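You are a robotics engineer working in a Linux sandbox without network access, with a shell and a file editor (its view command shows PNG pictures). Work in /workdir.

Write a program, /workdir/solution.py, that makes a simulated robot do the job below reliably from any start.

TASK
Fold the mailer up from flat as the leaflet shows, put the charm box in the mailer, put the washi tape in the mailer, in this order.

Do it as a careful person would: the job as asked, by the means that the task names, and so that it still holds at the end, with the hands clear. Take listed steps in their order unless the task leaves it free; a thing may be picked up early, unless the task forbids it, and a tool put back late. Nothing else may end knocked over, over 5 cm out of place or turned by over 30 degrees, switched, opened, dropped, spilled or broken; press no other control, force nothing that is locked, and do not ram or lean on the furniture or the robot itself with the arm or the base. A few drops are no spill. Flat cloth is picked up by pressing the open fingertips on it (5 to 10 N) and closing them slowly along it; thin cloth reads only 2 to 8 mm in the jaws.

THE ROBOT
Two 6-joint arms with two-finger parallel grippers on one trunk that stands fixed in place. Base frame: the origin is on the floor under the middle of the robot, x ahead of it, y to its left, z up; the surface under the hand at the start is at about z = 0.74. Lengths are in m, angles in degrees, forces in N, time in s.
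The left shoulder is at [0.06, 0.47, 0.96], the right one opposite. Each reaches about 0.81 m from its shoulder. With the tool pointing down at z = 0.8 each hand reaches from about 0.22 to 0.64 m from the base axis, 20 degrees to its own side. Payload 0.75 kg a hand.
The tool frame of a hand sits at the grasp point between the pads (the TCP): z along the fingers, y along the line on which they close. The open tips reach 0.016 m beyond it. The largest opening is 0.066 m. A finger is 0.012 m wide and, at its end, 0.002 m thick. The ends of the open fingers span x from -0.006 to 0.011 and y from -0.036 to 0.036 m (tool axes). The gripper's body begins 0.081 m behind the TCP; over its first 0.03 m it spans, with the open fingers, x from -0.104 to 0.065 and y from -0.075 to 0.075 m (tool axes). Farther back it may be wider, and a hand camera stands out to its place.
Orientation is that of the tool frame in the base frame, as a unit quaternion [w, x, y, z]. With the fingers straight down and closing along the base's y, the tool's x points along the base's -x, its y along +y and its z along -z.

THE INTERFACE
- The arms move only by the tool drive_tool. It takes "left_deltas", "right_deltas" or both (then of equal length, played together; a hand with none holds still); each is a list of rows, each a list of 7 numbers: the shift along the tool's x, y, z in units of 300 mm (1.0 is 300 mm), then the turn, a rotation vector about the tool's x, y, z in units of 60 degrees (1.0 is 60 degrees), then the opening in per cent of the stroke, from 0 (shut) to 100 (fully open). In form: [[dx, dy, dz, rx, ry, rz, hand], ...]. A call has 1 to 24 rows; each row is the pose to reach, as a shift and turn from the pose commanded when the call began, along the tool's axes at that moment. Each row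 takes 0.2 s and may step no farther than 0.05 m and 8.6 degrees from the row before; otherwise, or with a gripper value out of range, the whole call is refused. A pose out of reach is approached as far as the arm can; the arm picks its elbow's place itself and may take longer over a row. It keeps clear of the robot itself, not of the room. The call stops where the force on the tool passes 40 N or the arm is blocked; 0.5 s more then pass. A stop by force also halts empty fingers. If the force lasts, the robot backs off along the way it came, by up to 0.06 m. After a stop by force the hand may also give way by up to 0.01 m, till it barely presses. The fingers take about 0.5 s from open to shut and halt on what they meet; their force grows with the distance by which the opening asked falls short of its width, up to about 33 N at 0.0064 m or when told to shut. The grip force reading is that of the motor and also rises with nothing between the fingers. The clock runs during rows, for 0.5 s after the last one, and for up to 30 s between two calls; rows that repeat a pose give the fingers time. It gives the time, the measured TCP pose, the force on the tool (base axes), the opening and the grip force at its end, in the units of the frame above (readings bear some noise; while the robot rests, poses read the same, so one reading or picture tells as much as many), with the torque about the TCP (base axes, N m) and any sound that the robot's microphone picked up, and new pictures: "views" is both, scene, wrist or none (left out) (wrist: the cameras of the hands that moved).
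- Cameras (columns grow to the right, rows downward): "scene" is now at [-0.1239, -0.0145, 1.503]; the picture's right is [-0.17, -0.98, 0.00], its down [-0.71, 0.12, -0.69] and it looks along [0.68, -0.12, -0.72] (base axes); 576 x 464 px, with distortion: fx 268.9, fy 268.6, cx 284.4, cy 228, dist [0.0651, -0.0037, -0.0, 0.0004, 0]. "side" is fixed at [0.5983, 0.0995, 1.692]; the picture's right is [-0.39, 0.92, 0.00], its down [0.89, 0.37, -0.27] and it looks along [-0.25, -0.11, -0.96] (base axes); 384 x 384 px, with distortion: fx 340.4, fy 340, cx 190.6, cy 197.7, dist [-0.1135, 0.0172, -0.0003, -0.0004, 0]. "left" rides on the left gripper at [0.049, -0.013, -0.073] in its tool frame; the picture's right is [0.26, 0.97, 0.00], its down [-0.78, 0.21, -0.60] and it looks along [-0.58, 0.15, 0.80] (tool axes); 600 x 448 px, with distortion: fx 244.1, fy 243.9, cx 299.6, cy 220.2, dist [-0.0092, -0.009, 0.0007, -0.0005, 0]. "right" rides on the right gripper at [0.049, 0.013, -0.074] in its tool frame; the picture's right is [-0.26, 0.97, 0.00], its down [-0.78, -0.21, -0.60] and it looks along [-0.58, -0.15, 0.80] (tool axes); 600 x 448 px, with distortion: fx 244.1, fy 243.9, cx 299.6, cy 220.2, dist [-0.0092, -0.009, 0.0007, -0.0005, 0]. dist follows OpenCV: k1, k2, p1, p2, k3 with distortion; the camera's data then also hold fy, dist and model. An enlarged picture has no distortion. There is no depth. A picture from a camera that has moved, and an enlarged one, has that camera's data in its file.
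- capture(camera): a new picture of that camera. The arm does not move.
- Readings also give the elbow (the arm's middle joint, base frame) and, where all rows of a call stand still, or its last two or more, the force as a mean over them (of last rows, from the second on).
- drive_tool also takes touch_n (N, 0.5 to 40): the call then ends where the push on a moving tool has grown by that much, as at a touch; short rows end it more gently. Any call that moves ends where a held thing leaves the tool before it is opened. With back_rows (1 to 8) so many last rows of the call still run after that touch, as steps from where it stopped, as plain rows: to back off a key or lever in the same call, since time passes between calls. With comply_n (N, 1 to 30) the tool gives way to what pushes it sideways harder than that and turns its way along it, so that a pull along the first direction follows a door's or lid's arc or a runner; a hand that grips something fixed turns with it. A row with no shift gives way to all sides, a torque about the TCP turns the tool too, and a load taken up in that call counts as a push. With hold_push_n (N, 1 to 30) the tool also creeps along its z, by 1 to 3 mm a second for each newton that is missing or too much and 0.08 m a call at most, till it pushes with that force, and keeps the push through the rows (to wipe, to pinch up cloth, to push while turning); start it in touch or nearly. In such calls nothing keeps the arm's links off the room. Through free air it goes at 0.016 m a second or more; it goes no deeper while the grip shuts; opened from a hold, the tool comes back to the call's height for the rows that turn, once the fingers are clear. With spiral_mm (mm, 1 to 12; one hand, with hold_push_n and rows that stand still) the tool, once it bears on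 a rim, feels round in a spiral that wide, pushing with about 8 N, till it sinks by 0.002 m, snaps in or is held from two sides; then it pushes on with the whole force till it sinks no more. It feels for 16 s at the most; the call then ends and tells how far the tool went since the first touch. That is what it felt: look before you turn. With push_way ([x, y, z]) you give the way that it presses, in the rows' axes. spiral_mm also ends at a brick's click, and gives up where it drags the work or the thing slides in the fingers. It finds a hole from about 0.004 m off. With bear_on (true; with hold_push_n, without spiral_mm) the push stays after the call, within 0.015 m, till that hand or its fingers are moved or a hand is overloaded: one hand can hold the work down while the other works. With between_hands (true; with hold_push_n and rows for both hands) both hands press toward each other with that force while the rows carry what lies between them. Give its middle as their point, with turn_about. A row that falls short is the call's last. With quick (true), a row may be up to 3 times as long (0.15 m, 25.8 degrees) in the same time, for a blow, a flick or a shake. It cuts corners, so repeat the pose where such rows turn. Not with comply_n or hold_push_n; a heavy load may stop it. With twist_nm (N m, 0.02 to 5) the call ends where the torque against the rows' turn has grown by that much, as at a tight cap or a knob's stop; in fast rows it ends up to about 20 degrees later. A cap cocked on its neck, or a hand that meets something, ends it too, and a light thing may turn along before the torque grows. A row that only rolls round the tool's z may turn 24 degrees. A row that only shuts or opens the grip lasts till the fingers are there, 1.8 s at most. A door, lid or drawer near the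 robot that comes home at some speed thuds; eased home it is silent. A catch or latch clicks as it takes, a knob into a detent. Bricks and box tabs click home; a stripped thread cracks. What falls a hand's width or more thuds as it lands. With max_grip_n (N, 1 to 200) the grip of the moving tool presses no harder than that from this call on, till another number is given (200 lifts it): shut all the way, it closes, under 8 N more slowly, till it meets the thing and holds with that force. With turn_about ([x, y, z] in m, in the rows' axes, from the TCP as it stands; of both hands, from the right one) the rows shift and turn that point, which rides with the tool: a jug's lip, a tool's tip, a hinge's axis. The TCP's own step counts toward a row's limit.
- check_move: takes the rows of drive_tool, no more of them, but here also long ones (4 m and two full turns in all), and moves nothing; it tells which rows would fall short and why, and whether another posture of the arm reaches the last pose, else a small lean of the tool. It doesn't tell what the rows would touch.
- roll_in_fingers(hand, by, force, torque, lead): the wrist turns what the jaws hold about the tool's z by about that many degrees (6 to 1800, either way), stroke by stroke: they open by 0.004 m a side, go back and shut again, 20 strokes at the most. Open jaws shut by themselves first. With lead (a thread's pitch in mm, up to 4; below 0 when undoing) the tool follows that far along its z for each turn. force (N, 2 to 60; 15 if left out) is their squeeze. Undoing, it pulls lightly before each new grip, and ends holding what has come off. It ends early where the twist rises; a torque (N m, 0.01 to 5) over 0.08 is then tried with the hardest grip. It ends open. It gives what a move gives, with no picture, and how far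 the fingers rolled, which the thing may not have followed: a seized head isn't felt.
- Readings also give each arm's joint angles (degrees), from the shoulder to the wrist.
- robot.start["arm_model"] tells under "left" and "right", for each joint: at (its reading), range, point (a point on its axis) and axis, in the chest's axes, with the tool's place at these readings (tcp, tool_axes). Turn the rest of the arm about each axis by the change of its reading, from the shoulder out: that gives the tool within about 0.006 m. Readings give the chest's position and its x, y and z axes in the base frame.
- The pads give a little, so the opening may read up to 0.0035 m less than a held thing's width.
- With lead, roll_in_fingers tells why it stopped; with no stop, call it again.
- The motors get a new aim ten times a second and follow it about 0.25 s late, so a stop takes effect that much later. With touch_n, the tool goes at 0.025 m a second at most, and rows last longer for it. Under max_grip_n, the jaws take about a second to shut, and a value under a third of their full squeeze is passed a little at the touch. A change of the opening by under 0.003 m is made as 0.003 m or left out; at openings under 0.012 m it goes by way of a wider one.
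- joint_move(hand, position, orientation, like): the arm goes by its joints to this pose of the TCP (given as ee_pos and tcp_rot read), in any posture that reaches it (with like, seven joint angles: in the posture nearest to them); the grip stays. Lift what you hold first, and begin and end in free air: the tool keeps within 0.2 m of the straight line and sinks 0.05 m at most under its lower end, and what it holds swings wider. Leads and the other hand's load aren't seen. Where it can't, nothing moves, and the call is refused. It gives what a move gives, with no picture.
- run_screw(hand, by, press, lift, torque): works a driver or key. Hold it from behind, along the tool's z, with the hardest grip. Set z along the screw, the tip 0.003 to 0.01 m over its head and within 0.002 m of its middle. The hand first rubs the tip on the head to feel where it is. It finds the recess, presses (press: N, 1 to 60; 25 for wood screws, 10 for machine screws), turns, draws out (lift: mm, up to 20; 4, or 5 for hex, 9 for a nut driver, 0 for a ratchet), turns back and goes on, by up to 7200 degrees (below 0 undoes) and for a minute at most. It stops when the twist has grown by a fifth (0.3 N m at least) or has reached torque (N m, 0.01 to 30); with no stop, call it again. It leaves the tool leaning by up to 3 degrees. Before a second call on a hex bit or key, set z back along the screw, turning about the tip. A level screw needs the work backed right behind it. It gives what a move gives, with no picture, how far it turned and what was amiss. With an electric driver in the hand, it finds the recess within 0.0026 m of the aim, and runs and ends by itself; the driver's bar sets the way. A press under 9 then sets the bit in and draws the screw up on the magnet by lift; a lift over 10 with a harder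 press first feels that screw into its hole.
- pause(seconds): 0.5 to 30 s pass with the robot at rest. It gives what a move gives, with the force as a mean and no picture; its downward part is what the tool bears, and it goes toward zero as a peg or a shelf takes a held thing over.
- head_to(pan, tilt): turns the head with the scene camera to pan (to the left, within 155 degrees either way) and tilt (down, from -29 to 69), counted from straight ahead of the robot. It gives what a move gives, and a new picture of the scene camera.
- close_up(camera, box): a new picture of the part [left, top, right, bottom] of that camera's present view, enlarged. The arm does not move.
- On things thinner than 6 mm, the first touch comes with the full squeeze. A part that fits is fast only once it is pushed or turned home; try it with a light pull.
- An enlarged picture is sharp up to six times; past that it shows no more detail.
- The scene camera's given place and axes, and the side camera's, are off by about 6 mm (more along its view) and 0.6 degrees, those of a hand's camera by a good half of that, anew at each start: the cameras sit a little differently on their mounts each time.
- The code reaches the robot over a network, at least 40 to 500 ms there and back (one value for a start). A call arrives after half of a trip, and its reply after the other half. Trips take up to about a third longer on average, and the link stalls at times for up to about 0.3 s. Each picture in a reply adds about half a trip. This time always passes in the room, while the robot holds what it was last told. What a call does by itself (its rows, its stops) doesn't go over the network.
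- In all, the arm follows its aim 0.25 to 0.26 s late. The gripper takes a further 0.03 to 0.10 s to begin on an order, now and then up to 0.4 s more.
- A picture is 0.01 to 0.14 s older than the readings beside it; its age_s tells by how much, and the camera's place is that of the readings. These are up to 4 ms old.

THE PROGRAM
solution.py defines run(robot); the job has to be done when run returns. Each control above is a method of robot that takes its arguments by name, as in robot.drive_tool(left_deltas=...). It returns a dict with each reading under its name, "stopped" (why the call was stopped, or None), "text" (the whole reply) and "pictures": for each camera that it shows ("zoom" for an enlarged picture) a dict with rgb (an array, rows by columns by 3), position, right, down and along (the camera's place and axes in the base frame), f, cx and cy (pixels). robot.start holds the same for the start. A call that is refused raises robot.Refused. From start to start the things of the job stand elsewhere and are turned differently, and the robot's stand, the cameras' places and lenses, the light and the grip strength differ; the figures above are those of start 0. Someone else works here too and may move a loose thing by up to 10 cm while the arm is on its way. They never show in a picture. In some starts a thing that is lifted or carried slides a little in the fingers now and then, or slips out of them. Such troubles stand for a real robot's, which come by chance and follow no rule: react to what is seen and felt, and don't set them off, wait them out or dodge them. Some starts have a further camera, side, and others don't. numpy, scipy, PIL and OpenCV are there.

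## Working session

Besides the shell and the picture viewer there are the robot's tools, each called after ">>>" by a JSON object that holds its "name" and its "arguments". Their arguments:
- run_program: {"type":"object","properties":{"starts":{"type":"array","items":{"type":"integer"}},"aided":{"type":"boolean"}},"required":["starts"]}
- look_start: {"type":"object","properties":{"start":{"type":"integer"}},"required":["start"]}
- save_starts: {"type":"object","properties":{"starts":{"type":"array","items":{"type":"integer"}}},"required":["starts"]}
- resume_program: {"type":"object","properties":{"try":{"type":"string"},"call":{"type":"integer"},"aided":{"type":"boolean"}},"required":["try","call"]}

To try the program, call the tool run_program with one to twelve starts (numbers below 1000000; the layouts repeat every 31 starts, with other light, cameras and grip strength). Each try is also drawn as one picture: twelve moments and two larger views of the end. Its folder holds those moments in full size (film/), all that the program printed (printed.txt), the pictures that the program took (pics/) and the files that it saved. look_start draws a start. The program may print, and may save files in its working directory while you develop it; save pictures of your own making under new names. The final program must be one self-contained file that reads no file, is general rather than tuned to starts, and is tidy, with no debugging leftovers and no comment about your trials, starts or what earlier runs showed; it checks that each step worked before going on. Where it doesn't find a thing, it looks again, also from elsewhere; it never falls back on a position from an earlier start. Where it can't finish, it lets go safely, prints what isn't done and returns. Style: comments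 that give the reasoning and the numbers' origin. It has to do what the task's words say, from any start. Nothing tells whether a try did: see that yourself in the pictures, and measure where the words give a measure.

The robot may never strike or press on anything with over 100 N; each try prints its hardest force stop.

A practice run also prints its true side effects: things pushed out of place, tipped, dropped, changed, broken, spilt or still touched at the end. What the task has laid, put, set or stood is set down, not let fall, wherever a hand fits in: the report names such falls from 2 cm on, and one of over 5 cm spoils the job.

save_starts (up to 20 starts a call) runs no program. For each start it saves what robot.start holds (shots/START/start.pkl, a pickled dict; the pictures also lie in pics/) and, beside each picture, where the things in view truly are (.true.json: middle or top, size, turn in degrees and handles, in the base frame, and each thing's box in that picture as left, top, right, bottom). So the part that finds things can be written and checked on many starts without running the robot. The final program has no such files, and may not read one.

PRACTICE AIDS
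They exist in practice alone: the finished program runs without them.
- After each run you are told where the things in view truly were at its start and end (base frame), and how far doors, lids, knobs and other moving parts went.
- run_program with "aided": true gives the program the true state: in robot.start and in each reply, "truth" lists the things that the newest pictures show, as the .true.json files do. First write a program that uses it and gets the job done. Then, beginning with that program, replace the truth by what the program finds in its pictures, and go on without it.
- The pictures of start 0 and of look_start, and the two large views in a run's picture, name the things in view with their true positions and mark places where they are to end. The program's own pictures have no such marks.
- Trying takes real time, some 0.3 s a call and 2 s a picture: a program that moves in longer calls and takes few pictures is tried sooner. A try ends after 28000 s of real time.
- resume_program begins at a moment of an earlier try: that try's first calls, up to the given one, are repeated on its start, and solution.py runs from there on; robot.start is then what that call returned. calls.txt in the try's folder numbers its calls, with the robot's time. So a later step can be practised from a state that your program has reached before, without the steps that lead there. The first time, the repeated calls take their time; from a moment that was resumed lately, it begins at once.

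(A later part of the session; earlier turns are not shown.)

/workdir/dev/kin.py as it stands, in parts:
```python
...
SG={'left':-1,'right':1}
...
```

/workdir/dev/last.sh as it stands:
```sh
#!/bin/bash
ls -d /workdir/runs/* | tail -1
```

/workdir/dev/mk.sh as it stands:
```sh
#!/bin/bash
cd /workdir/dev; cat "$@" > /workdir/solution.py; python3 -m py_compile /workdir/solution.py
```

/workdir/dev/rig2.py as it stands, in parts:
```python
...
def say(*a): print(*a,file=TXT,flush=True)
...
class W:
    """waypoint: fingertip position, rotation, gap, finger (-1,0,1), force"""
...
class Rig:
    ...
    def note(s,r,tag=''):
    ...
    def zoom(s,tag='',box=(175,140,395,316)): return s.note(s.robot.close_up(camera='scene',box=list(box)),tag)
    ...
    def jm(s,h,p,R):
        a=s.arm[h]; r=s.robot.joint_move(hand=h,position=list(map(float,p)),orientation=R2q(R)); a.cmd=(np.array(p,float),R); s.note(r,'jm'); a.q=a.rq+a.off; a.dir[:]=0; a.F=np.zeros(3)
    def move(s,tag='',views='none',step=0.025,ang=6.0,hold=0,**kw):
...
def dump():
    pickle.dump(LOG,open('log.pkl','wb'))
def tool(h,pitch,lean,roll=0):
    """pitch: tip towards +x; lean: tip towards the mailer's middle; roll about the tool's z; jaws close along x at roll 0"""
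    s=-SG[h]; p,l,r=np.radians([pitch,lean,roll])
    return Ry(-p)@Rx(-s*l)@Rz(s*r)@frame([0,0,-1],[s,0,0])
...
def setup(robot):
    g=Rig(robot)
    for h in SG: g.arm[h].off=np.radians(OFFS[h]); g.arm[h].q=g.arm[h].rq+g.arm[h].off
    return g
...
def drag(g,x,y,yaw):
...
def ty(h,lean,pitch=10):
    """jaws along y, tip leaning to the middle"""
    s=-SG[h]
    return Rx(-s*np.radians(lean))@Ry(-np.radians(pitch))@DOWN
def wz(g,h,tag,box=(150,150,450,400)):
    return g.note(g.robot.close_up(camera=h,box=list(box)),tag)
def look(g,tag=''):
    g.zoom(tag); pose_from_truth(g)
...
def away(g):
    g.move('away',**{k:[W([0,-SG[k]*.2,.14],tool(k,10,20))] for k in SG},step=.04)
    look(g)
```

>>> {"name": "run_program", "arguments": {"starts": [2], "aided": true}}

```text
start 2: the program ran to its end; ended at 198 s after 122 calls; force stops 0; side effects: none; picture: runs/017_start2/film.png
truly, at the start (base frame, m): mailer middle [0.482, -0.019, 0.741], turned -91.0 degrees; charm box middle [0.616, 0.357, 0.753], turned 58.0 degrees; mailer inside top [0.486, -0.019, 0.743], turned -91.0 degrees; washi tape middle [0.471, -0.331, 0.75], turned 118.0 degrees; mailer right front ear middle [0.382, -0.151, 0.741], turned to 0.0 degrees (shut 90.0, open 0.0); mailer right outer wall middle [0.479, -0.159, 0.741], turned to 0.0 degrees (shut 90.0, open 0.0); mailer right wall top middle [0.478, -0.193, 0.741], turned to 0.0 degrees (shut 90.0, open 0.0); mailer front wall middle [0.384, -0.016, 0.741], turned to 0.0 degrees (shut 90.0, open 0.0); mailer right inner wall middle [0.477, -0.228, 0.741], turned to 0.0 degrees (shut 90.0, open 0.0); mailer right back ear middle [0.576, -0.156, 0.741], turned to 0.0 degrees (shut 90.0, open 0.0); sequin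 pot middle [0.58, -0.33, 0.759], turned -90.0 degrees; mailer left front ear middle [0.389, 0.119, 0.741], turned to 0.0 degrees (shut 90.0, open 0.0); mailer back wall middle [0.581, -0.021, 0.741], turned to 0.0 degrees (shut 90.0, open 0.0)
truly, at the end (base frame, m): mailer middle [0.415, -0.241, 0.745], turned -80.0 degrees; charm box middle [0.616, 0.357, 0.753], turned 58.0 degrees; mailer inside top [0.419, -0.24, 0.746], turned -80.0 degrees; washi tape middle [0.494, -0.437, 0.75], turned 112.0 degrees; mailer right inner wall middle [0.451, -0.442, 0.774], turned to 13.7 degrees (shut 90.0, open 0.0); mailer right wall top middle [0.446, -0.413, 0.756], turned to 12.3 degrees (shut 90.0, open 0.0); mailer left inner wall middle [0.379, -0.035, 0.742], turned to 0.8 degrees (shut 90.0, open 0.0); mailer left wall top middle [0.385, -0.069, 0.742], turned to 0.7 degrees (shut 90.0, open 0.0); mailer right outer wall middle [0.44, -0.379, 0.751], turned to 4.8 degrees (shut 90.0, open 0.0); mailer left outer wall middle [0.391, -0.103, 0.742], turned to 1.1 degrees (shut 90.0, open 0.0); mailer right front ear middle [0.344, -0.391, 0.749], turned to 0.6 degrees (shut 90.0, open 0.0); mailer right back ear middle [0.534, -0.357, 0.749], turned to 0.6 degrees (shut 90.0, open 0.0); mailer left back ear middle [0.487, -0.092, 0.742], turned to 1.0 degrees (shut 90.0, open 0.0); mailer left front ear middle [0.297, -0.125, 0.742], turned to 1.3 degrees (shut 90.0, open 0.0); sequin pot middle [0.58, -0.331, 0.759], turned -89.0 degrees; mailer front wall middle [0.319, -0.258, 0.745], turned to 0.5 degrees (shut 90.0, open 0.0)
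truly, parts that move: mailer right front ear turns from 90 (shut) to 0 (open) degrees: 0 at the start, 0 to 1.6 on the way, 0.6 at the end; mailer right outer wall turns from 90 (shut) to 0 (open) degrees: 0 at the start, 0 to 15.6 on the way, 4.8 at the end; mailer right wall top turns from 90 (shut) to 0 (open) degrees: 0 at the start, -0.3 to 29.4 on the way, 12.3 at the end; mailer front wall turns from 90 (shut) to 0 (open) degrees: 0 at the start, 0 to 0.5 on the way, 0.5 at the end; mailer right inner wall turns from 90 (shut) to 0 (open) degrees: 0 at the start, -0.3 to 30 on the way, 13.7 at the end; mailer right back ear turns from 90 (shut) to 0 (open) degrees: 0 at the start, 0 to 1.6 on the way, 0.6 at the end; mailer left front ear turns from 90 (shut) to 0 (open) degrees: 0 at the start, 0 to 1.7 on the way, 1.3 at the end; mailer back wall turns from 90 (shut) to 0 (open) degrees: 0 at the start, 0 to 0.3 on the way, 0.3 at the end
30 8 4 0.003 [0.4, -0.4, -0.4, 0.3, -0.3, -0.3]
30 8 4 0.012 [0.1, -0.2, -0.1, 0.1, -0.2, -0.1]
30 8 0 0.003 [0.3, -0.4, -0.3, 0.0, -0.1, -0.0]
30 4 4 0.003 [0.2, 0.5, 0.6, 0.1, 0.5, 0.6]
30 12 4 0.003 [2.6, 1.7, 1.7, 2.3, 1.1, 0.9]
30 4 0 0.012 [5.3, 2.9, 2.6, 5.3, 3.0, 2.6]
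10 8 4 0.003 [1.0, 13.3, 13.2, -0.0, 23.0, 26.8]
10 8 4 0.012 [8.7, 4.9, 4.4, 11.8, 20.9, 23.5]
10 8 0 0.003 [1.3, 0.2, 0.1, 2.0, 9.5, 11.6]
10 4 4 0.003 [5.0, 2.4, 2.0, 7.0, 17.3, 19.8]
10 12 4 0.003 [11.2, 8.2, 7.5, 15.6, 25.1, 25.6]
10 4 0 0.012 [5.3, 2.6, 2.2, 10.2, 18.9, 20.5]
45 8 4 0.003 [1.8, 0.5, 0.4, 4.6, 12.8, 14.4]
45 8 4 0.012 [2.9, 1.1, 0.8, 6.1, 13.4, 14.8]
45 8 0 0.003 [2.8, 1.0, 0.8, 6.1, 13.3, 14.7]
45 4 4 0.003 [0.4, 0.8, 0.7, 4.5, 12.4, 14.0]
45 12 4 0.003 [3.4, 1.8, 1.5, 6.2, 13.2, 14.5]
45 4 0 0.012 [2.5, 1.2, 1.1, 5.4, 12.5, 13.8]
```

```bash
cd /workdir; d=$(dev/last.sh); grep -E "TRIAL| push| lift" $d/log.txt | sed 's/gap=.*//; s/rot=[0-9.]* //; s/t=[0-9.]* //' | paste - - - - - | sed 's/#[0-9]* //g; s/  */ /g; s/tip=//g' | cut -c1-330
```

```text
TRIAL 30 8 4 0.003	push l [ 4 238 -1] err=[ 4 4 -1] F=[-3.9, 17.2, 4.3] 	push r [ 4 -240 0] err=[ 4 -6 0] F=[-5.5, -19.0, 8.9] 	lift l [ -7 211 31] err=[ -7 -20 7] F=[-0.4, 0.1, -4.6] 	lift r [ -7 -208 31] err=[-7 23 7] F=[-0.5, -0.1, -3.4] 
TRIAL 30 8 4 0.012	push l [ 3 239 -1] err=[ 3 5 -1] F=[-6.6, 18.2, 5.3] 	push r [ 5 -239 0] err=[ 5 -5 0] F=[-5.4, -19.7, 7.4] 	lift l [ -8 208 31] err=[ -8 -23 7] F=[-1.2, 0.0, -3.8] 	lift r [ -7 -205 31] err=[-7 26 7] F=[-0.6, 1.6, -3.4] 
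TRIAL 30 8 0 0.003	push l [ 6 238 -1] err=[ 6 4 -1] F=[-6.5, 16.1, 3.4] 	push r [ 6 -240 1] err=[ 6 -6 1] F=[-1.1, -16.0, 2.3] 	lift l [ -6 210 31] err=[ -6 -21 7] F=[-0.3, 0.8, -3.5] 	lift r [ -6 -208 30] err=[-6 23 6] F=[-0.7, -0.5, -4.3] 
TRIAL 30 4 4 0.003	push l [ 4 237 -1] err=[ 4 3 -1] F=[-3.6, 13.1, 6.2] 	push r [ 4 -241 0] err=[ 4 -7 0] F=[-5.6, -13.7, 8.5] 	lift l [ -3 220 26] err=[ -3 -11 2] F=[0.2, 0.0, -3.9] 	lift r [ -3 -220 27] err=[-3 11 3] F=[1.7, 0.3, -4.6] 
TRIAL 30 12 4 0.003	push l [-14 201 5] err=[-14 -33 5] F=[-2.5, 1.8, 1.6] 	push r [ -14 -195 6] err=[-14 39 6] F=[-4.0, -2.6, 2.6] 	lift l [ -9 200 35] err=[ -9 -31 11] F=[0.2, 0.3, -3.7] 	lift r [ -10 -195 34] err=[-10 36 10] F=[-0.9, -0.8, -4.2] 
TRIAL 30 4 0 0.012	push l [ -2 230 1] err=[-2 -4 1] F=[-4.3, 3.7, 0.7] 	push r [ 0 -226 1] err=[0 8 1] F=[-2.6, -2.1, 1.5] 	lift l [ -1 225 27] err=[-1 -6 3] F=[-0.3, 2.7, -4.2] 	lift r [ 1 -223 28] err=[1 8 4] F=[1.1, -0.8, -4.5] 
TRIAL 10 8 4 0.003	push l [ 0 240 -2] err=[ 0 6 -2] F=[-14.2, 26.8, 15.0] 	push r [ 1 -238 -1] err=[ 1 -4 -1] F=[-5.2, -19.2, 8.3] 	lift l [ 3 224 27] err=[ 3 -7 3] F=[-0.6, 7.5, -2.4] 	lift r [ 3 -223 29] err=[3 8 5] F=[-0.3, -6.1, -0.4] 
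TRIAL 10 8 4 0.012	push l [ -8 211 0] err=[ -8 -23 0] F=[-4.4, 8.0, 1.4] 	push r [ -3 -211 0] err=[-3 23 0] F=[-3.2, -6.2, 4.7] 	lift l [ -6 210 27] err=[ -6 -21 3] F=[-0.9, 1.4, -3.7] 	lift r [ -3 -209 27] err=[-3 22 3] F=[-0.5, -1.5, -4.7] 
TRIAL 10 8 0 0.003	push l [-10 209 4] err=[-10 -25 4] F=[-2.3, 3.1, 1.2] 	push r [ -3 -212 1] err=[-3 22 1] F=[-4.0, -2.0, 1.3] 	lift l [ -8 205 30] err=[ -8 -26 6] F=[0.5, -0.3, -3.8] 	lift r [ -2 -208 27] err=[-2 23 3] F=[0.9, -0.2, -4.1] 
TRIAL 10 4 4 0.003	push l [ -3 223 -1] err=[ -3 -11 -1] F=[-5.8, 9.1, 6.3] 	push r [ -3 -224 -1] err=[-3 10 -1] F=[-5.2, -7.6, 10.3] 	lift l [ -4 221 25] err=[ -4 -10 1] F=[-0.8, 1.3, -4.6] 	lift r [ -1 -222 26] err=[-1 9 2] F=[-0.3, -1.5, -3.2] 
TRIAL 10 12 4 0.003	push l [-10 206 1] err=[-10 -28 1] F=[-5.8, 11.4, 2.0] 	push r [ -5 -205 1] err=[-5 29 1] F=[-1.8, -8.3, 2.9] 	lift l [-10 200 30] err=[-10 -31 6] F=[-0.9, 4.0, -2.6] 	lift r [ -3 -201 27] err=[-3 30 3] F=[-0.2, -2.8, -3.7] 
TRIAL 10 4 0 0.012	push l [ -1 227 1] err=[-1 -7 1] F=[-5.5, 5.4, 0.6] 	push r [ -2 -227 0] err=[-2 7 0] F=[-2.6, -3.3, 2.3] 	lift l [ -3 223 25] err=[-3 -8 1] F=[0.1, 1.6, -4.2] 	lift r [ 0 -220 26] err=[ 0 11 2] F=[1.6, -0.6, -2.7] 
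TRIAL 45 8 4 0.003	push l [-11 215 3] err=[-11 -19 3] F=[-4.8, 2.6, 2.5] 	push r [ -3 -210 5] err=[-3 24 5] F=[0.6, -1.0, 2.3] 	lift l [-10 213 34] err=[-10 -18 10] F=[-1.2, 0.8, -3.8] 	lift r [ -5 -209 31] err=[-5 22 7] F=[4.3, 0.4, -4.0] 
TRIAL 45 8 4 0.012	push l [-13 216 3] err=[-13 -18 3] F=[-4.5, 3.5, 3.0] 	push r [ -4 -212 5] err=[-4 22 5] F=[2.1, -0.3, 2.1] 	lift l [-12 212 33] err=[-12 -19 9] F=[-0.9, 1.2, -3.8] 	lift r [ -4 -210 30] err=[-4 21 6] F=[3.3, -0.1, -4.4] 
TRIAL 45 8 0 0.003	push l [ -9 221 5] err=[ -9 -13 5] F=[-1.7, 1.4, 0.2] 	push r [ -2 -215 7] err=[-2 19 7] F=[0.8, -0.6, -0.6] 	lift l [ -8 218 31] err=[ -8 -13 7] F=[-1.7, 1.5, -4.5] 	lift r [ -1 -211 30] err=[-1 20 6] F=[4.8, -0.9, -5.2] 
TRIAL 45 4 4 0.003	push l [ -6 228 -1] err=[-6 -6 -1] F=[-4.0, 3.3, 3.2] 	push r [ -3 -219 2] err=[-3 15 2] F=[4.2, 0.3, -2.1] 	lift l [ -5 224 29] err=[-5 -7 5] F=[0.2, -0.1, -2.6] 	lift r [ -1 -220 27] err=[-1 11 3] F=[4.0, -1.0, -4.2] 
TRIAL 45 12 4 0.003	push l [-18 217 6] err=[-18 -17 6] F=[-3.0, 3.7, 1.9] 	push r [ 1 -198 9] err=[ 1 36 9] F=[3.1, -0.9, -0.6] 	lift l [-15 211 36] err=[-15 -20 12] F=[-0.6, 1.2, -4.0] 	lift r [ 0 -197 32] err=[ 0 34 8] F=[4.7, -0.5, -4.0] 
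TRIAL 45 4 0 0.012	push l [ -4 230 2] err=[-4 -4 2] F=[-2.9, 4.0, 1.9] 	push r [ 2 -222 3] err=[ 2 12 3] F=[4.8, -1.4, -3.7] 	lift l [ -4 227 28] err=[-4 -4 4] F=[0.2, 1.9, -4.9] 	lift r [ -1 -219 26] err=[-1 12 2] F=[2.5, -1.3, -5.1] 
```

```bash
cd /workdir/dev; cat > e11.py <<'EOF'
def tipbox(g,h,r,w=50):
    c=r['pictures'][h]; a=g.arm[h]; P=a.rp+a.rR@[0,-SG[h]*.033,.016]-np.array(c['position'])
    u=c['cx']+c['f']*(P@c['right'])/(P@c['along']); v=c['cy']+c['f']*(P@c['down'])/(P@c['along'])
    return [u-w,v-w*.8,u+w,v+w*.8]
def trial(g,lean,N,Fz,B):
    say('TRIAL',lean,N,Fz)
    P=lambda u,z,Fz=0,N=0:{h:[W([0,-u*SG[h],z],ty(h,lean,0),STROKE,-SG[h],(0,N*SG[h],-Fz))] for h in SG}
    cat=lambda *a:{h:sum((x[h] for x in a),[]) for h in SG}
    g.move('down',**cat(P(.245,.03),P(.245,.008),P(.245,.0),P(.245,0,1)),step=.012)
    g.move('push',**cat(P(.236,.0,1),P(.236,0,Fz,N+Fz*.7)),step=.005)
    for h in SG: wz(g,h,'z',B[h])
    for z in (0,.002,.004,.007,.012):
        g.move('lift',**P(.236,z,0,N),step=.003)
        for h in SG: wz(g,h,'z',B[h])
        g.zoom()
        T=g.truth; A=np.radians([[T.get('mailer %s %s'%(h,n),{}).get('now',0) for n in('outer wall','wall top','inner wall')] for h in SG])
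        say('EDGE',np.round(np.sin(np.cumsum(A,1))@[63,6.7,58],1),T['mailer']['centre'])
    g.move('rel',**cat(P(.238,.012),P(.245,.03)),step=.015)
    look(g)
def run(robot):
    g=setup(robot)
    g.note(robot.head_to(pan=0,tilt=55))
    for h in SG: g.jm(h,[0.40,-0.26*SG[h],.90],tool(h,10,20))
    look(g)
    drag(g,.415,0.01,np.radians(3))
    away(g)
    r=g.move('pre',**{h:[W([0,-.245*SG[h],.05],ty(h,30,0),STROKE,-SG[h])] for h in SG},step=.04,views='wrist')
    B={h:tipbox(g,h,r) for h in SG}
    for lean in (30,10,50):
        trial(g,lean,5,2,B)
    dump()
EOF
./mk.sh kin.py rig2.py e11.py
```

```text
(no output)
```

>>> {"name": "run_program", "arguments": {"starts": [2], "aided": true}}

```text
start 2: the program ran to its end; ended at 91 s after 92 calls; force stops 0; side effects: kit box left inner is still touched; picture: runs/018_start2/film.png
truly, at the start (base frame, m): mailer middle [0.482, -0.019, 0.741], turned -91.0 degrees; charm box middle [0.616, 0.357, 0.753], turned 58.0 degrees; mailer inside top [0.486, -0.019, 0.743], turned -91.0 degrees; washi tape middle [0.471, -0.331, 0.75], turned 118.0 degrees; mailer right front ear middle [0.382, -0.151, 0.741], turned to 0.0 degrees (shut 90.0, open 0.0); mailer right outer wall middle [0.479, -0.159, 0.741], turned to 0.0 degrees (shut 90.0, open 0.0); mailer right wall top middle [0.478, -0.193, 0.741], turned to 0.0 degrees (shut 90.0, open 0.0); mailer front wall middle [0.384, -0.016, 0.741], turned to 0.0 degrees (shut 90.0, open 0.0); mailer right inner wall middle [0.477, -0.228, 0.741], turned to 0.0 degrees (shut 90.0, open 0.0); mailer right back ear middle [0.576, -0.156, 0.741], turned to 0.0 degrees (shut 90.0, open 0.0); sequin pot middle [0.58, -0.33, 0.759], turned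 -90.0 degrees; mailer left front ear middle [0.389, 0.119, 0.741], turned to 0.0 degrees (shut 90.0, open 0.0); mailer back wall middle [0.581, -0.021, 0.741], turned to 0.0 degrees (shut 90.0, open 0.0)
truly, at the end (base frame, m): mailer middle [0.434, 0.018, 0.753], turned -88.0 degrees; charm box middle [0.616, 0.357, 0.753], turned 58.0 degrees; mailer inside top [0.438, 0.018, 0.754], turned -88.0 degrees; washi tape middle [0.471, -0.331, 0.75], turned 118.0 degrees; mailer left inner wall middle [0.428, 0.226, 0.775], turned to 1.8 degrees (shut 90.0, open 0.0); mailer left wall top middle [0.429, 0.192, 0.769], turned to 1.8 degrees (shut 90.0, open 0.0); mailer right inner wall middle [0.44, -0.191, 0.742], turned to 0.5 degrees (shut 90.0, open 0.0); mailer left outer wall middle [0.43, 0.158, 0.764], turned to 2.5 degrees (shut 90.0, open 0.0); mailer right wall top middle [0.439, -0.156, 0.743], turned to 0.7 degrees (shut 90.0, open 0.0); mailer right outer wall middle [0.438, -0.121, 0.744], turned to 2.1 degrees (shut 90.0, open 0.0); mailer left back ear middle [0.527, 0.155, 0.763], turned to 0.1 degrees (shut 90.0, open 0.0); mailer left front ear middle [0.333, 0.15, 0.763], turned to -0.0 degrees (shut 90.0, open 0.0); mailer right front ear middle [0.341, -0.119, 0.744], turned to 0.9 degrees (shut 90.0, open 0.0); mailer right back ear middle [0.534, -0.113, 0.744], turned to 0.9 degrees (shut 90.0, open 0.0); sequin pot middle [0.58, -0.33, 0.759], turned -90.0 degrees; mailer back wall middle [0.532, 0.021, 0.753], turned to 0.0 degrees (shut 90.0, open 0.0)
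truly, parts that move: mailer right front ear turns from 90 (shut) to 0 (open) degrees: 0 at the start, 0 to 0.9 on the way, 0.9 at the end; mailer right outer wall turns from 90 (shut) to 0 (open) degrees: 0 at the start, 0 to 2.7 on the way, 2.1 at the end; mailer right wall top turns from 90 (shut) to 0 (open) degrees: 0 at the start, 0 to 4.6 on the way, 0.7 at the end; mailer front wall turns from 90 (shut) to 0 (open) degrees: 0 at the start, 0 to 0 on the way, 0 at the end; mailer right inner wall turns from 90 (shut) to 0 (open) degrees: 0 at the start, 0 to 4.5 on the way, 0.5 at the end; mailer right back ear turns from 90 (shut) to 0 (open) degrees: 0 at the start, 0 to 0.9 on the way, 0.9 at the end; mailer left front ear turns from 90 (shut) to 0 (open) degrees: 0 at the start, 0 to 0 on the way, -0 at the end; mailer back wall turns from 90 (shut) to 0 (open) degrees: 0 at the start, 0 to 0 on the way, 0 at the end
```

```bash
cd /workdir; d=$(dev/last.sh); grep -E "TRIAL| push| lift|EDGE" $d/log.txt | sed 's/gap=.*//; s/rot=[0-9.]* //; s/t=[0-9.]* //; s/err=\[[^]]*\]//; s/#[0-9]* //g; s/  */ /g; s/tip=//g' | paste - - - ; ls $d/pics | grep png | tr '\n' ' '
```

```text
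TRIAL 30 5 2	push l [ 2 238 -1] F=[-3.8, 11.6, 4.3] 	push r [ 4 -240 0] F=[-3.3, -11.1, 5.1] 
lift l [ 3 238 -1] F=[-5.6, 10.9, 2.0] 	lift r [ 4 -240 0] F=[-1.4, -9.7, 4.9] 	EDGE [0.5 0.1] [0.434, 0.002, 0.742]
lift l [ 5 238 2] F=[1.7, 8.2, -3.2] 	lift r [ 4 -240 1] F=[1.1, -9.0, -4.2] 	EDGE [3.9 1.5] [0.436, 0.002, 0.741]
lift l [ 6 238 5] F=[3.2, 8.2, -4.1] 	lift r [ 5 -240 5] F=[1.6, -8.5, -4.1] 	EDGE [6.6 4.8] [0.436, 0.002, 0.741]
lift l [ 6 239 9] F=[1.5, 7.6, -3.3] 	lift r [ 5 -239 8] F=[1.8, -7.1, -4.5] 	EDGE [10.2 7.5] [0.436, 0.003, 0.741]
lift l [ 7 237 16] F=[2.6, 5.9, -3.8] 	lift r [ 6 -238 14] F=[2.7, -7.2, -3.0] 	EDGE [16.6 13.9] [0.437, 0.003, 0.741]
TRIAL 10 5 2	push l [ 2 237 -1] F=[-3.1, 12.0, 8.7] 	push r [ 3 -240 -1] F=[0.6, -9.1, 3.4] 
lift l [ 3 237 -1] F=[-0.7, 10.0, 6.4] 	lift r [ 3 -240 -1] F=[0.1, -9.1, 5.0] 	EDGE [0.9 1.8] [0.437, 0.002, 0.741]
lift l [ 4 237 1] F=[4.0, 6.9, -2.3] 	lift r [ 3 -240 0] F=[0.5, -8.9, -3.9] 	EDGE [4. 2.3] [0.438, 0.002, 0.741]
lift l [ 5 237 4] F=[3.8, 6.6, -2.2] 	lift r [ 3 -240 2] F=[2.1, -8.2, -4.9] 	EDGE [6.4 5.5] [0.439, 0.002, 0.741]
lift l [ 4 237 6] F=[0.7, 9.1, -4.1] 	lift r [ 6 -239 6] F=[4.0, -6.4, -3.4] 	EDGE [8.7 8.7] [0.439, 0.003, 0.741]
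lift l [ 5 237 12] F=[-0.7, 8.3, -3.2] 	lift r [ 6 -239 13] F=[2.1, -7.4, -2.9] 	EDGE [14.9 15.2] [0.439, 0.002, 0.741]
TRIAL 50 5 2	push l [ -2 228 1] F=[-4.4, 2.2, 3.6] 	push r [ -1 -227 3] F=[-1.4, -1.8, 2.6] 
lift l [ -2 226 1] F=[-2.6, 2.2, 0.8] 	lift r [ -2 -224 3] F=[-1.9, -1.3, 1.9] 	EDGE [12.9 2.1] [0.434, 0.017, 0.745]
lift l [ 0 225 6] F=[0.9, 0.0, -3.5] 	lift r [ -1 -223 8] F=[3.8, 1.1, -4.2] 	EDGE [12.5 3.2] [0.435, 0.017, 0.747]
lift l [ 0 225 8] F=[5.1, -0.2, -4.5] 	lift r [ 0 -223 9] F=[3.9, 1.4, -3.4] 	EDGE [12.5 3.4] [0.435, 0.017, 0.748]
lift l [ -1 225 12] F=[5.0, -0.6, -4.3] 	lift r [ -5 -224 11] F=[1.6, 0.9, -4.8] 	EDGE [12.3 4.2] [0.434, 0.016, 0.749]
lift l [ -4 225 16] F=[3.7, -1.0, -3.7] 	lift r [ -5 -224 16] F=[4.9, 1.1, -4.4] 	EDGE [11.9 4.9] [0.434, 0.016, 0.751]
000_left.png 000_right.png 000_scene.png 000_side.png 001_scene.png 005_zoom.png 014_zoom.png 016_zoom.png 017_left.png 017_right.png 021_zoom.png 022_zoom.png 025_zoom.png 026_zoom.png 027_zoom.png 029_zoom.png 030_zoom.png 032_zoom.png 034_zoom.png 035_zoom.png 036_zoom.png 038_zoom.png 040_zoom.png 041_zoom.png 043_zoom.png 044_zoom.png 045_zoom.png 048_zoom.png 051_zoom.png 053_zoom.png 055_zoom.png 056_zoom.png 057_zoom.png 059_zoom.png 061_zoom.png 062_zoom.png 064_zoom.png 065_zoom.png 066_zoom.png 069_zoom.png 070_zoom.png 071_zoom.png 073_zoom.png 074_zoom.png 075_zoom.png 078_zoom.png 082_zoom.png 083_zoom.png 085_zoom.png 086_zoom.png 087_zoom.png 090_zoom.png 091_zoom.png 092_zoom.png 094_zoom.png 095_zoom.png 096_zoom.png 099_zoom.png 100_zoom.png 101_zoom.png 103_zoom.png 104_zoom.png 105_zoom.png 108_zoom.png 
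```

```bash
cd /workdir; ls; ls dev; ls runs; cat dev/kin.py
```

```text
__pycache__
dev
pics
runs
shots
show.py
solution.py
start0
cal1.pkl
cal1.py
cal2.py
cal3.py
cal4.py
dims.py
e1.py
e10.py
e11.py
e2.py
e3.py
e4.py
e5.py
e6.py
e7.py
e8.py
e9.py
kin.py
kj.py
last.sh
lay.py
lib0.py
mk.sh
mont.py
pnp.py
rect.py
rig0.py
rig1.py
rig2.py
002_start2
003_start2
004_start2
004_start3
004_start7
005_start2
006_start2
007_start2
008_start2
009_start2
010_start2
011_start2
012_start2
013_start2
014_start2
015_start2
016_start2
017_start2
018_start2
import numpy as np, time, pickle, cv2
from scipy.spatial.transform import Rotation as Rot
np.set_printoptions(precision=4,suppress=True,linewidth=200)
def q2R(q): return Rot.from_quat([q[1],q[2],q[3],q[0]]).as_matrix()
def R2q(R):
    x,y,z,w=Rot.from_matrix(R).as_quat(); return [float(w),float(x),float(y),float(z)]
def rv(R): return cv2.Rodrigues(np.ascontiguousarray(R))[0].ravel()
def ex(v): return cv2.Rodrigues(np.asarray(v,float))[0]
def unit(v):
    v=np.asarray(v,float); return v/np.linalg.norm(v)
def frame(z,y):
    z=unit(z); y=np.asarray(y,float); y=unit(y-z*(y@z)); return np.column_stack([np.cross(y,z),y,z])
def Rz(a): c,s=np.cos(a),np.sin(a); return np.array([[c,-s,0],[s,c,0],[0,0,1]])
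def Ry(a): c,s=np.cos(a),np.sin(a); return np.array([[c,0,s],[0,1,0],[-s,0,c]])
def Rx(a): c,s=np.cos(a),np.sin(a); return np.array([[1,0,0],[0,c,-s],[0,s,c]])
DOWN=frame([0,0,-1],[0,1,0])
SG={'left':-1,'right':1}
L1,OFF,L2,L3=np.hypot(.06,.3),np.arctan2(.06,.3),.3,.1997
LO=np.radians([-175,-104,13,-175,-105,-175]); HI=np.radians([175,70,178,175,126,175])
def shoulder(h): return np.array([.06,-.47*SG[h],.96])
def chain(h,q):
    s=SG[h]; A=Rz(s*q[0]); B=A@Ry(q[1]); C=B@Ry(q[2]); D=C@Rz(s*q[3]); E=D@Ry(q[4]); F=E@Rz(s*q[5])
    o=shoulder(h); e=o+B@[.06,0,.3]; w=e+C[:,2]*L2; p=w+F[:,2]*L3
    return p,F,np.array([o,o,e,w,w,w]),np.array([s*A[:,2],B[:,1],C[:,1],s*D[:,2],E[:,1],s*F[:,2]])
def fk(h,q): return chain(h,q)[:2]
def jac(h,q):
    p,_,o,a=chain(h,q); return np.vstack([np.cross(a,p-o).T,a.T])
def ik(h,p,R,near=None):
    """returns q, margin (rad; <0 where out of range)"""
    s=SG[h]; d=p-L3*R[:,2]-shoulder(h); r=np.hypot(d[0],d[1]); D=np.linalg.norm(d)
    c=(D*D-L1*L1-L2*L2)/(2*L1*L2); bend=np.arccos(np.clip(c,-1,1))
    up=np.arctan2(r,d[2])-np.arctan2(L2*np.sin(bend),L1+L2*np.cos(bend))
    q=np.array([s*np.arctan2(d[1],d[0]),up-OFF,bend+OFF,0,0,0])
    W=(Rz(s*q[0])@Ry(q[1]+q[2])).T@R
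    a=np.arctan2(W[1,2],W[0,2]); b=np.arccos(np.clip(W[2,2],-1,1)); g=np.arctan2(W[2,1],-W[2,0])
    wrap=lambda x:(x+np.pi)%(2*np.pi)-np.pi
    sols=[np.r_[q[:3],s*a,b,s*g],np.r_[q[:3],wrap(s*a+np.pi),-b,wrap(s*g+np.pi)]]
    if near is None: q=sols[0]
    else:
        sols=[near+wrap(x-near) for x in sols]; q=min(sols,key=lambda x:np.abs(x-near).sum())
    return q,min((q-LO).min(),(HI-q).min(),1-c if c>1 else 9)
def jr(r,h): return np.radians(np.delete(r[h+'_joint angles'],2))
```

```bash
cd /workdir; cat dev/rig2.py; cat dev/e11.py; cat dev/mk.sh dev/last.sh
```

```text
LOG=[]; TXT=open('log.txt','w')
def say(*a): print(*a,file=TXT,flush=True)
DZ={'left':np.array([0,0,.0045]),'right':np.array([0,0,.0008])}
TABLE=.74; TIP=.016; STROKE=.066
SAG=np.radians([0,.14,.16,.6,.5,0]); FRIC=np.radians([.22,.75,.52,.25,.2,.35]); KJ=np.array([100,220,200,15,35,12.])
def grav(h,q):
    p,F,o,a=chain(h,q); e,w=o[2],o[3]; t=np.zeros(6)
    for m,c,n in((0.8,(o[0]+e)/2,2),(0.9,(e+w)/2,3),(0.9,w+F[:,2]*.07,6)):
        t[:n]+=(np.cross(c-o[:n],[0,0,-9.81*m])*a[:n]).sum(1)
    return t
class Arm:
    def __init__(s,h,r):
        s.h=h; s.off=np.zeros(6); s.dir=np.zeros(6); s.trim=np.zeros(6)
        s.read(r); s.cmd=(s.rp,s.rR); s.q=s.rq.copy(); s.gap=float(np.clip(r[h+'_finger_gap'],0,STROKE)); s.F=np.zeros(3)
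    def read(s,r):
        h=s.h; s.rp=np.array(r[h+'_ee_pos'],float); s.rR=q2R(r[h+'_tcp_rot']); s.rq=ik(h,s.rp,s.rR,jr(r,h))[0]; s.rgap=r[h+'_finger_gap']; s.rF=r[h+'_force']
    def true(s):
        p,R=fk(s.h,s.rq+s.off); return p-DZ[s.h],R
    def aim(s):
        p,R=fk(s.h,s.q); return p-DZ[s.h],R
    def row(s,p,R,F,lever=np.zeros(3)):
        q,m=ik(s.h,p+DZ[s.h],R,s.q)
        s.dir=np.clip(s.dir+(q-s.q)/np.radians(.15),-1,1); s.q=q
        c=q-s.off-SAG*grav(s.h,q)+FRIC*s.dir+s.trim+jac(s.h,q).T@np.r_[F,np.cross(R@lever,F)]/KJ
        if m<0 or (c>HI).any() or (c<LO).any(): s.bad=np.round(np.degrees(c))
        return fk(s.h,np.clip(c,LO+.002,HI-.002))
class W:
    """waypoint: fingertip position, rotation, gap, finger (-1,0,1), force"""
    def __init__(s,tip,R,gap=0.,finger=0,F=(0,0,0),cgap=None):
        s.cgap=gap if cgap is None else cgap; s.tip=np.array(tip,float); s.R=R; s.gap=gap; s.lever=np.array([0,finger*gap/2,TIP]); s.F=np.array(F,float)
class Rig:
    def __init__(s,robot):
        s.robot=robot; s.arm={h:Arm(h,robot.start) for h in SG}; s.n=0; s.c=np.zeros(3); s.M=np.eye(3); s.truth={}
        s.note(robot.start,'start'); s.n=0
    def note(s,r,tag=''):
        s.n+=1
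        for h,a in s.arm.items():
            if h+'_ee_pos' in r: a.read(r)
        LOG.append((tag,{h:a.cmd for h,a in s.arm.items()},r))
        if r.get('pictures') and 'truth' in r:
            T={t['name']:t for t in r['truth']}; s.truth=T
            o={''.join(w[0] for w in n.split()[1:]).upper():t['now'] for n,t in T.items() if 'now' in t}
            m=T.get('mailer',{})
            say(f"   #{s.n} {tag} truth",m.get('centre'),m.get('yaw'),m.get('tilt'),' '.join(f'{k}={v:.0f}' for k,v in sorted(o.items()) if abs(v)>.6))
        for l in r['text'].split('\n'):
            if 'sound' in l or 'click' in l or 'thud' in l: say('   ',l)
        return r
    def zoom(s,tag='',box=(175,140,395,316)): return s.note(s.robot.close_up(camera='scene',box=list(box)),tag)
    def setM(s,x,y,yaw): s.c=np.array([x,y,TABLE]); s.M=Rz(yaw)
    def jm(s,h,p,R):
        a=s.arm[h]; r=s.robot.joint_move(hand=h,position=list(map(float,p)),orientation=R2q(R)); a.cmd=(np.array(p,float),R); s.note(r,'jm'); a.q=a.rq+a.off; a.dir[:]=0; a.F=np.zeros(3)
    def move(s,tag='',views='none',step=0.025,ang=6.0,hold=0,**kw):
        paths={h:kw.pop(h) for h in SG if h in kw}
        nw=len(next(iter(paths.values()))); rows={h:[] for h in paths}
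        for h in paths: s.arm[h].bad=None
        for i in range(nw):
            n=1; seg={}
            for h in paths:
                a=s.arm[h]; w=paths[h][i]; p0,R0=a.aim(); t0=p0+R0@w.lever; t1=s.c+s.M@w.tip; dr=rv(R0.T@s.M@w.R)
                seg[h]=(t0,t1,R0,dr,a.F,s.M@w.F,w)
                n=max(n,np.linalg.norm(t1-t0)/step,np.degrees(np.linalg.norm(dr))/ang,np.linalg.norm(s.M@w.F-a.F)/4)
            n=int(np.ceil(n-1e-6))
            for h,(t0,t1,R0,dr,F0,F1,w) in seg.items():
                a=s.arm[h]
                for k in np.arange(1,n+1)/n:
                    R=R0@ex(dr*k); rows[h].append((*a.row(t0+(t1-t0)*k-R@w.lever,R,F0+(F1-F0)*k,w.lever),w.cgap))
                a.F=F1; a.gap=w.gap
        for h in paths:
            rows[h]+=[rows[h][-1]]*hold
            if s.arm[h].bad is not None: say('UNREACHABLE',tag,h,s.arm[h].bad)
        # split steps that are too long for one row
        out={h:[] for h in paths}; prev={h:s.arm[h].cmd for h in paths}
        for i in range(len(next(iter(rows.values())))):
            n=int(np.ceil(max(max(np.linalg.norm(rows[h][i][0]-prev[h][0])/.048,np.degrees(np.linalg.norm(rv(prev[h][1].T@rows[h][i][1])))/8.3,1) for h in paths)))
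            for h in paths:
                (p0,R0),(p,R,g)=prev[h],rows[h][i]
                out[h]+=[(p0+(p-p0)*k/n,R0@ex(rv(R0.T@R)*k/n),g) for k in range(1,n+1)]; prev[h]=(p,R)
        rows=out; N=len(next(iter(rows.values())))
        for b in range(0,N,24):
            args={}
            for h in paths:
                p0,R0=s.arm[h].cmd
                args[h+'_deltas']=[[*map(float,R0.T@(p-p0)/0.3),*map(float,np.degrees(rv(R0.T@R))/60),float(np.clip(g/STROKE*100,0,100))] for p,R,g in rows[h][b:b+24]]
            r=s.robot.drive_tool(views=views if b+24>=N else 'none',**args,**kw)
            for h in paths: s.arm[h].cmd=rows[h][b:b+24][-1][:2]
            s.note(r,tag)
            extra=[l for l in r['text'].split('\n') if 'short' in l]
            if extra: say('   ',extra)
            if r['stopped'] or extra:
                for h in (SG if r['stopped'] else paths): a=s.arm[h]; a.cmd=(a.rp,a.rR); a.q=a.rq+a.off; a.F=np.zeros(3)
                break
        for h in paths:
            a=s.arm[h]; w=paths[h][-1]; p,R=a.true(); t=s.M.T@(p+R@w.lever-s.c)
            say(f"#{s.n} {tag} {h[0]} t={r.get('t')} tip={np.round(t*1000).astype(int)} err={np.round((t-w.tip)*1000).astype(int)} rot={np.degrees(np.linalg.norm(rv(R.T@s.M@w.R))):.1f} F={a.rF} gap={a.rgap*1000:.1f}/{r[h+'_gripper_force']:.0f} q1={np.degrees(a.rq[1]):.0f} q4={np.degrees(a.rq[4]):.0f}",r['stopped'] or '')
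        return r
def dump():
    pickle.dump(LOG,open('log.pkl','wb'))
def tool(h,pitch,lean,roll=0):
    """pitch: tip towards +x; lean: tip towards the mailer's middle; roll about the tool's z; jaws close along x at roll 0"""
    s=-SG[h]; p,l,r=np.radians([pitch,lean,roll])
    return Ry(-p)@Rx(-s*l)@Rz(s*r)@frame([0,0,-1],[s,0,0])
OFFS={'left':[2.1,-0.4,0.6,-3.6,-2.3,1.1],'right':[-0.9,0.5,-1.,1.6,1.9,-0.8]}
def setup(robot):
    g=Rig(robot)
    for h in SG: g.arm[h].off=np.radians(OFFS[h]); g.arm[h].q=g.arm[h].rq+g.arm[h].off
    return g
def pose_from_truth(g):
    A=[];B=[]
    for n,t in g.truth.items():
        if 'pivot' in t and n.endswith(('outer wall','k wall','t wall')):
            A.append(complex(.0665*(('back' in n)-('front' in n)),.1083*(('left' in n)-('right' in n)))); B.append(complex(*t['pivot'][:2]))
    A.append(0);B.append(complex(*g.truth['mailer']['centre'][:2]))
    A,B=np.array(A),np.array(B); w=np.sum((B-B.mean())*np.conj(A-A.mean())); w/=abs(w); c=B.mean()-w*A.mean()
    g.setM(c.real,c.imag,np.angle(w)); say('mailer',g.c,np.degrees(np.angle(w)))
def tipnow(g,h,w):
    p,R=g.arm[h].true(); return g.M.T@(p+R@w.lever-g.c)
def drag(g,x,y,yaw):
    P=lambda z,F=0:{h:[W([0,-.15*SG[h],z],tool(h,10,20),F=(0,0,-F))] for h in SG}
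    g.move('above',**P(.03))
    g.move('down',**P(.004),step=.008)
    g.move('press',**P(.004,4))
    g.setM(x,y,yaw)
    g.move('drag',**P(.004,4),step=.01)
    g.move('rel',**P(.004,0))
    g.move('up',**P(.04))
    g.zoom(); pose_from_truth(g)

def ty(h,lean,pitch=10):
    """jaws along y, tip leaning to the middle"""
    s=-SG[h]
    return Rx(-s*np.radians(lean))@Ry(-np.radians(pitch))@DOWN
def wz(g,h,tag,box=(150,150,450,400)):
    return g.note(g.robot.close_up(camera=h,box=list(box)),tag)
def look(g,tag=''):
    g.zoom(tag); pose_from_truth(g)
OTHER={'left':'right','right':'left'}

def away(g):
    g.move('away',**{k:[W([0,-SG[k]*.2,.14],tool(k,10,20))] for k in SG},step=.04)
    look(g)
def tipbox(g,h,r,w=50):
    c=r['pictures'][h]; a=g.arm[h]; P=a.rp+a.rR@[0,-SG[h]*.033,.016]-np.array(c['position'])
    u=c['cx']+c['f']*(P@c['right'])/(P@c['along']); v=c['cy']+c['f']*(P@c['down'])/(P@c['along'])
    return [u-w,v-w*.8,u+w,v+w*.8]
def trial(g,lean,N,Fz,B):
    say('TRIAL',lean,N,Fz)
    P=lambda u,z,Fz=0,N=0:{h:[W([0,-u*SG[h],z],ty(h,lean,0),STROKE,-SG[h],(0,N*SG[h],-Fz))] for h in SG}
    cat=lambda *a:{h:sum((x[h] for x in a),[]) for h in SG}
    g.move('down',**cat(P(.245,.03),P(.245,.008),P(.245,.0),P(.245,0,1)),step=.012)
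    g.move('push',**cat(P(.236,.0,1),P(.236,0,Fz,N+Fz*.7)),step=.005)
    for h in SG: wz(g,h,'z',B[h])
    for z in (0,.002,.004,.007,.012):
        g.move('lift',**P(.236,z,0,N),step=.003)
        for h in SG: wz(g,h,'z',B[h])
        g.zoom()
        T=g.truth; A=np.radians([[T.get('mailer %s %s'%(h,n),{}).get('now',0) for n in('outer wall','wall top','inner wall')] for h in SG])
        say('EDGE',np.round(np.sin(np.cumsum(A,1))@[63,6.7,58],1),T['mailer']['centre'])
    g.move('rel',**cat(P(.238,.012),P(.245,.03)),step=.015)
    look(g)
def run(robot):
    g=setup(robot)
    g.note(robot.head_to(pan=0,tilt=55))
    for h in SG: g.jm(h,[0.40,-0.26*SG[h],.90],tool(h,10,20))
    look(g)
    drag(g,.415,0.01,np.radians(3))
    away(g)
    r=g.move('pre',**{h:[W([0,-.245*SG[h],.05],ty(h,30,0),STROKE,-SG[h])] for h in SG},step=.04,views='wrist')
    B={h:tipbox(g,h,r) for h in SG}
    for lean in (30,10,50):
        trial(g,lean,5,2,B)
    dump()
#!/bin/bash
cd /workdir/dev; cat "$@" > /workdir/solution.py; python3 -m py_compile /workdir/solution.py
#!/bin/bash
ls -d /workdir/runs/* | tail -1
```

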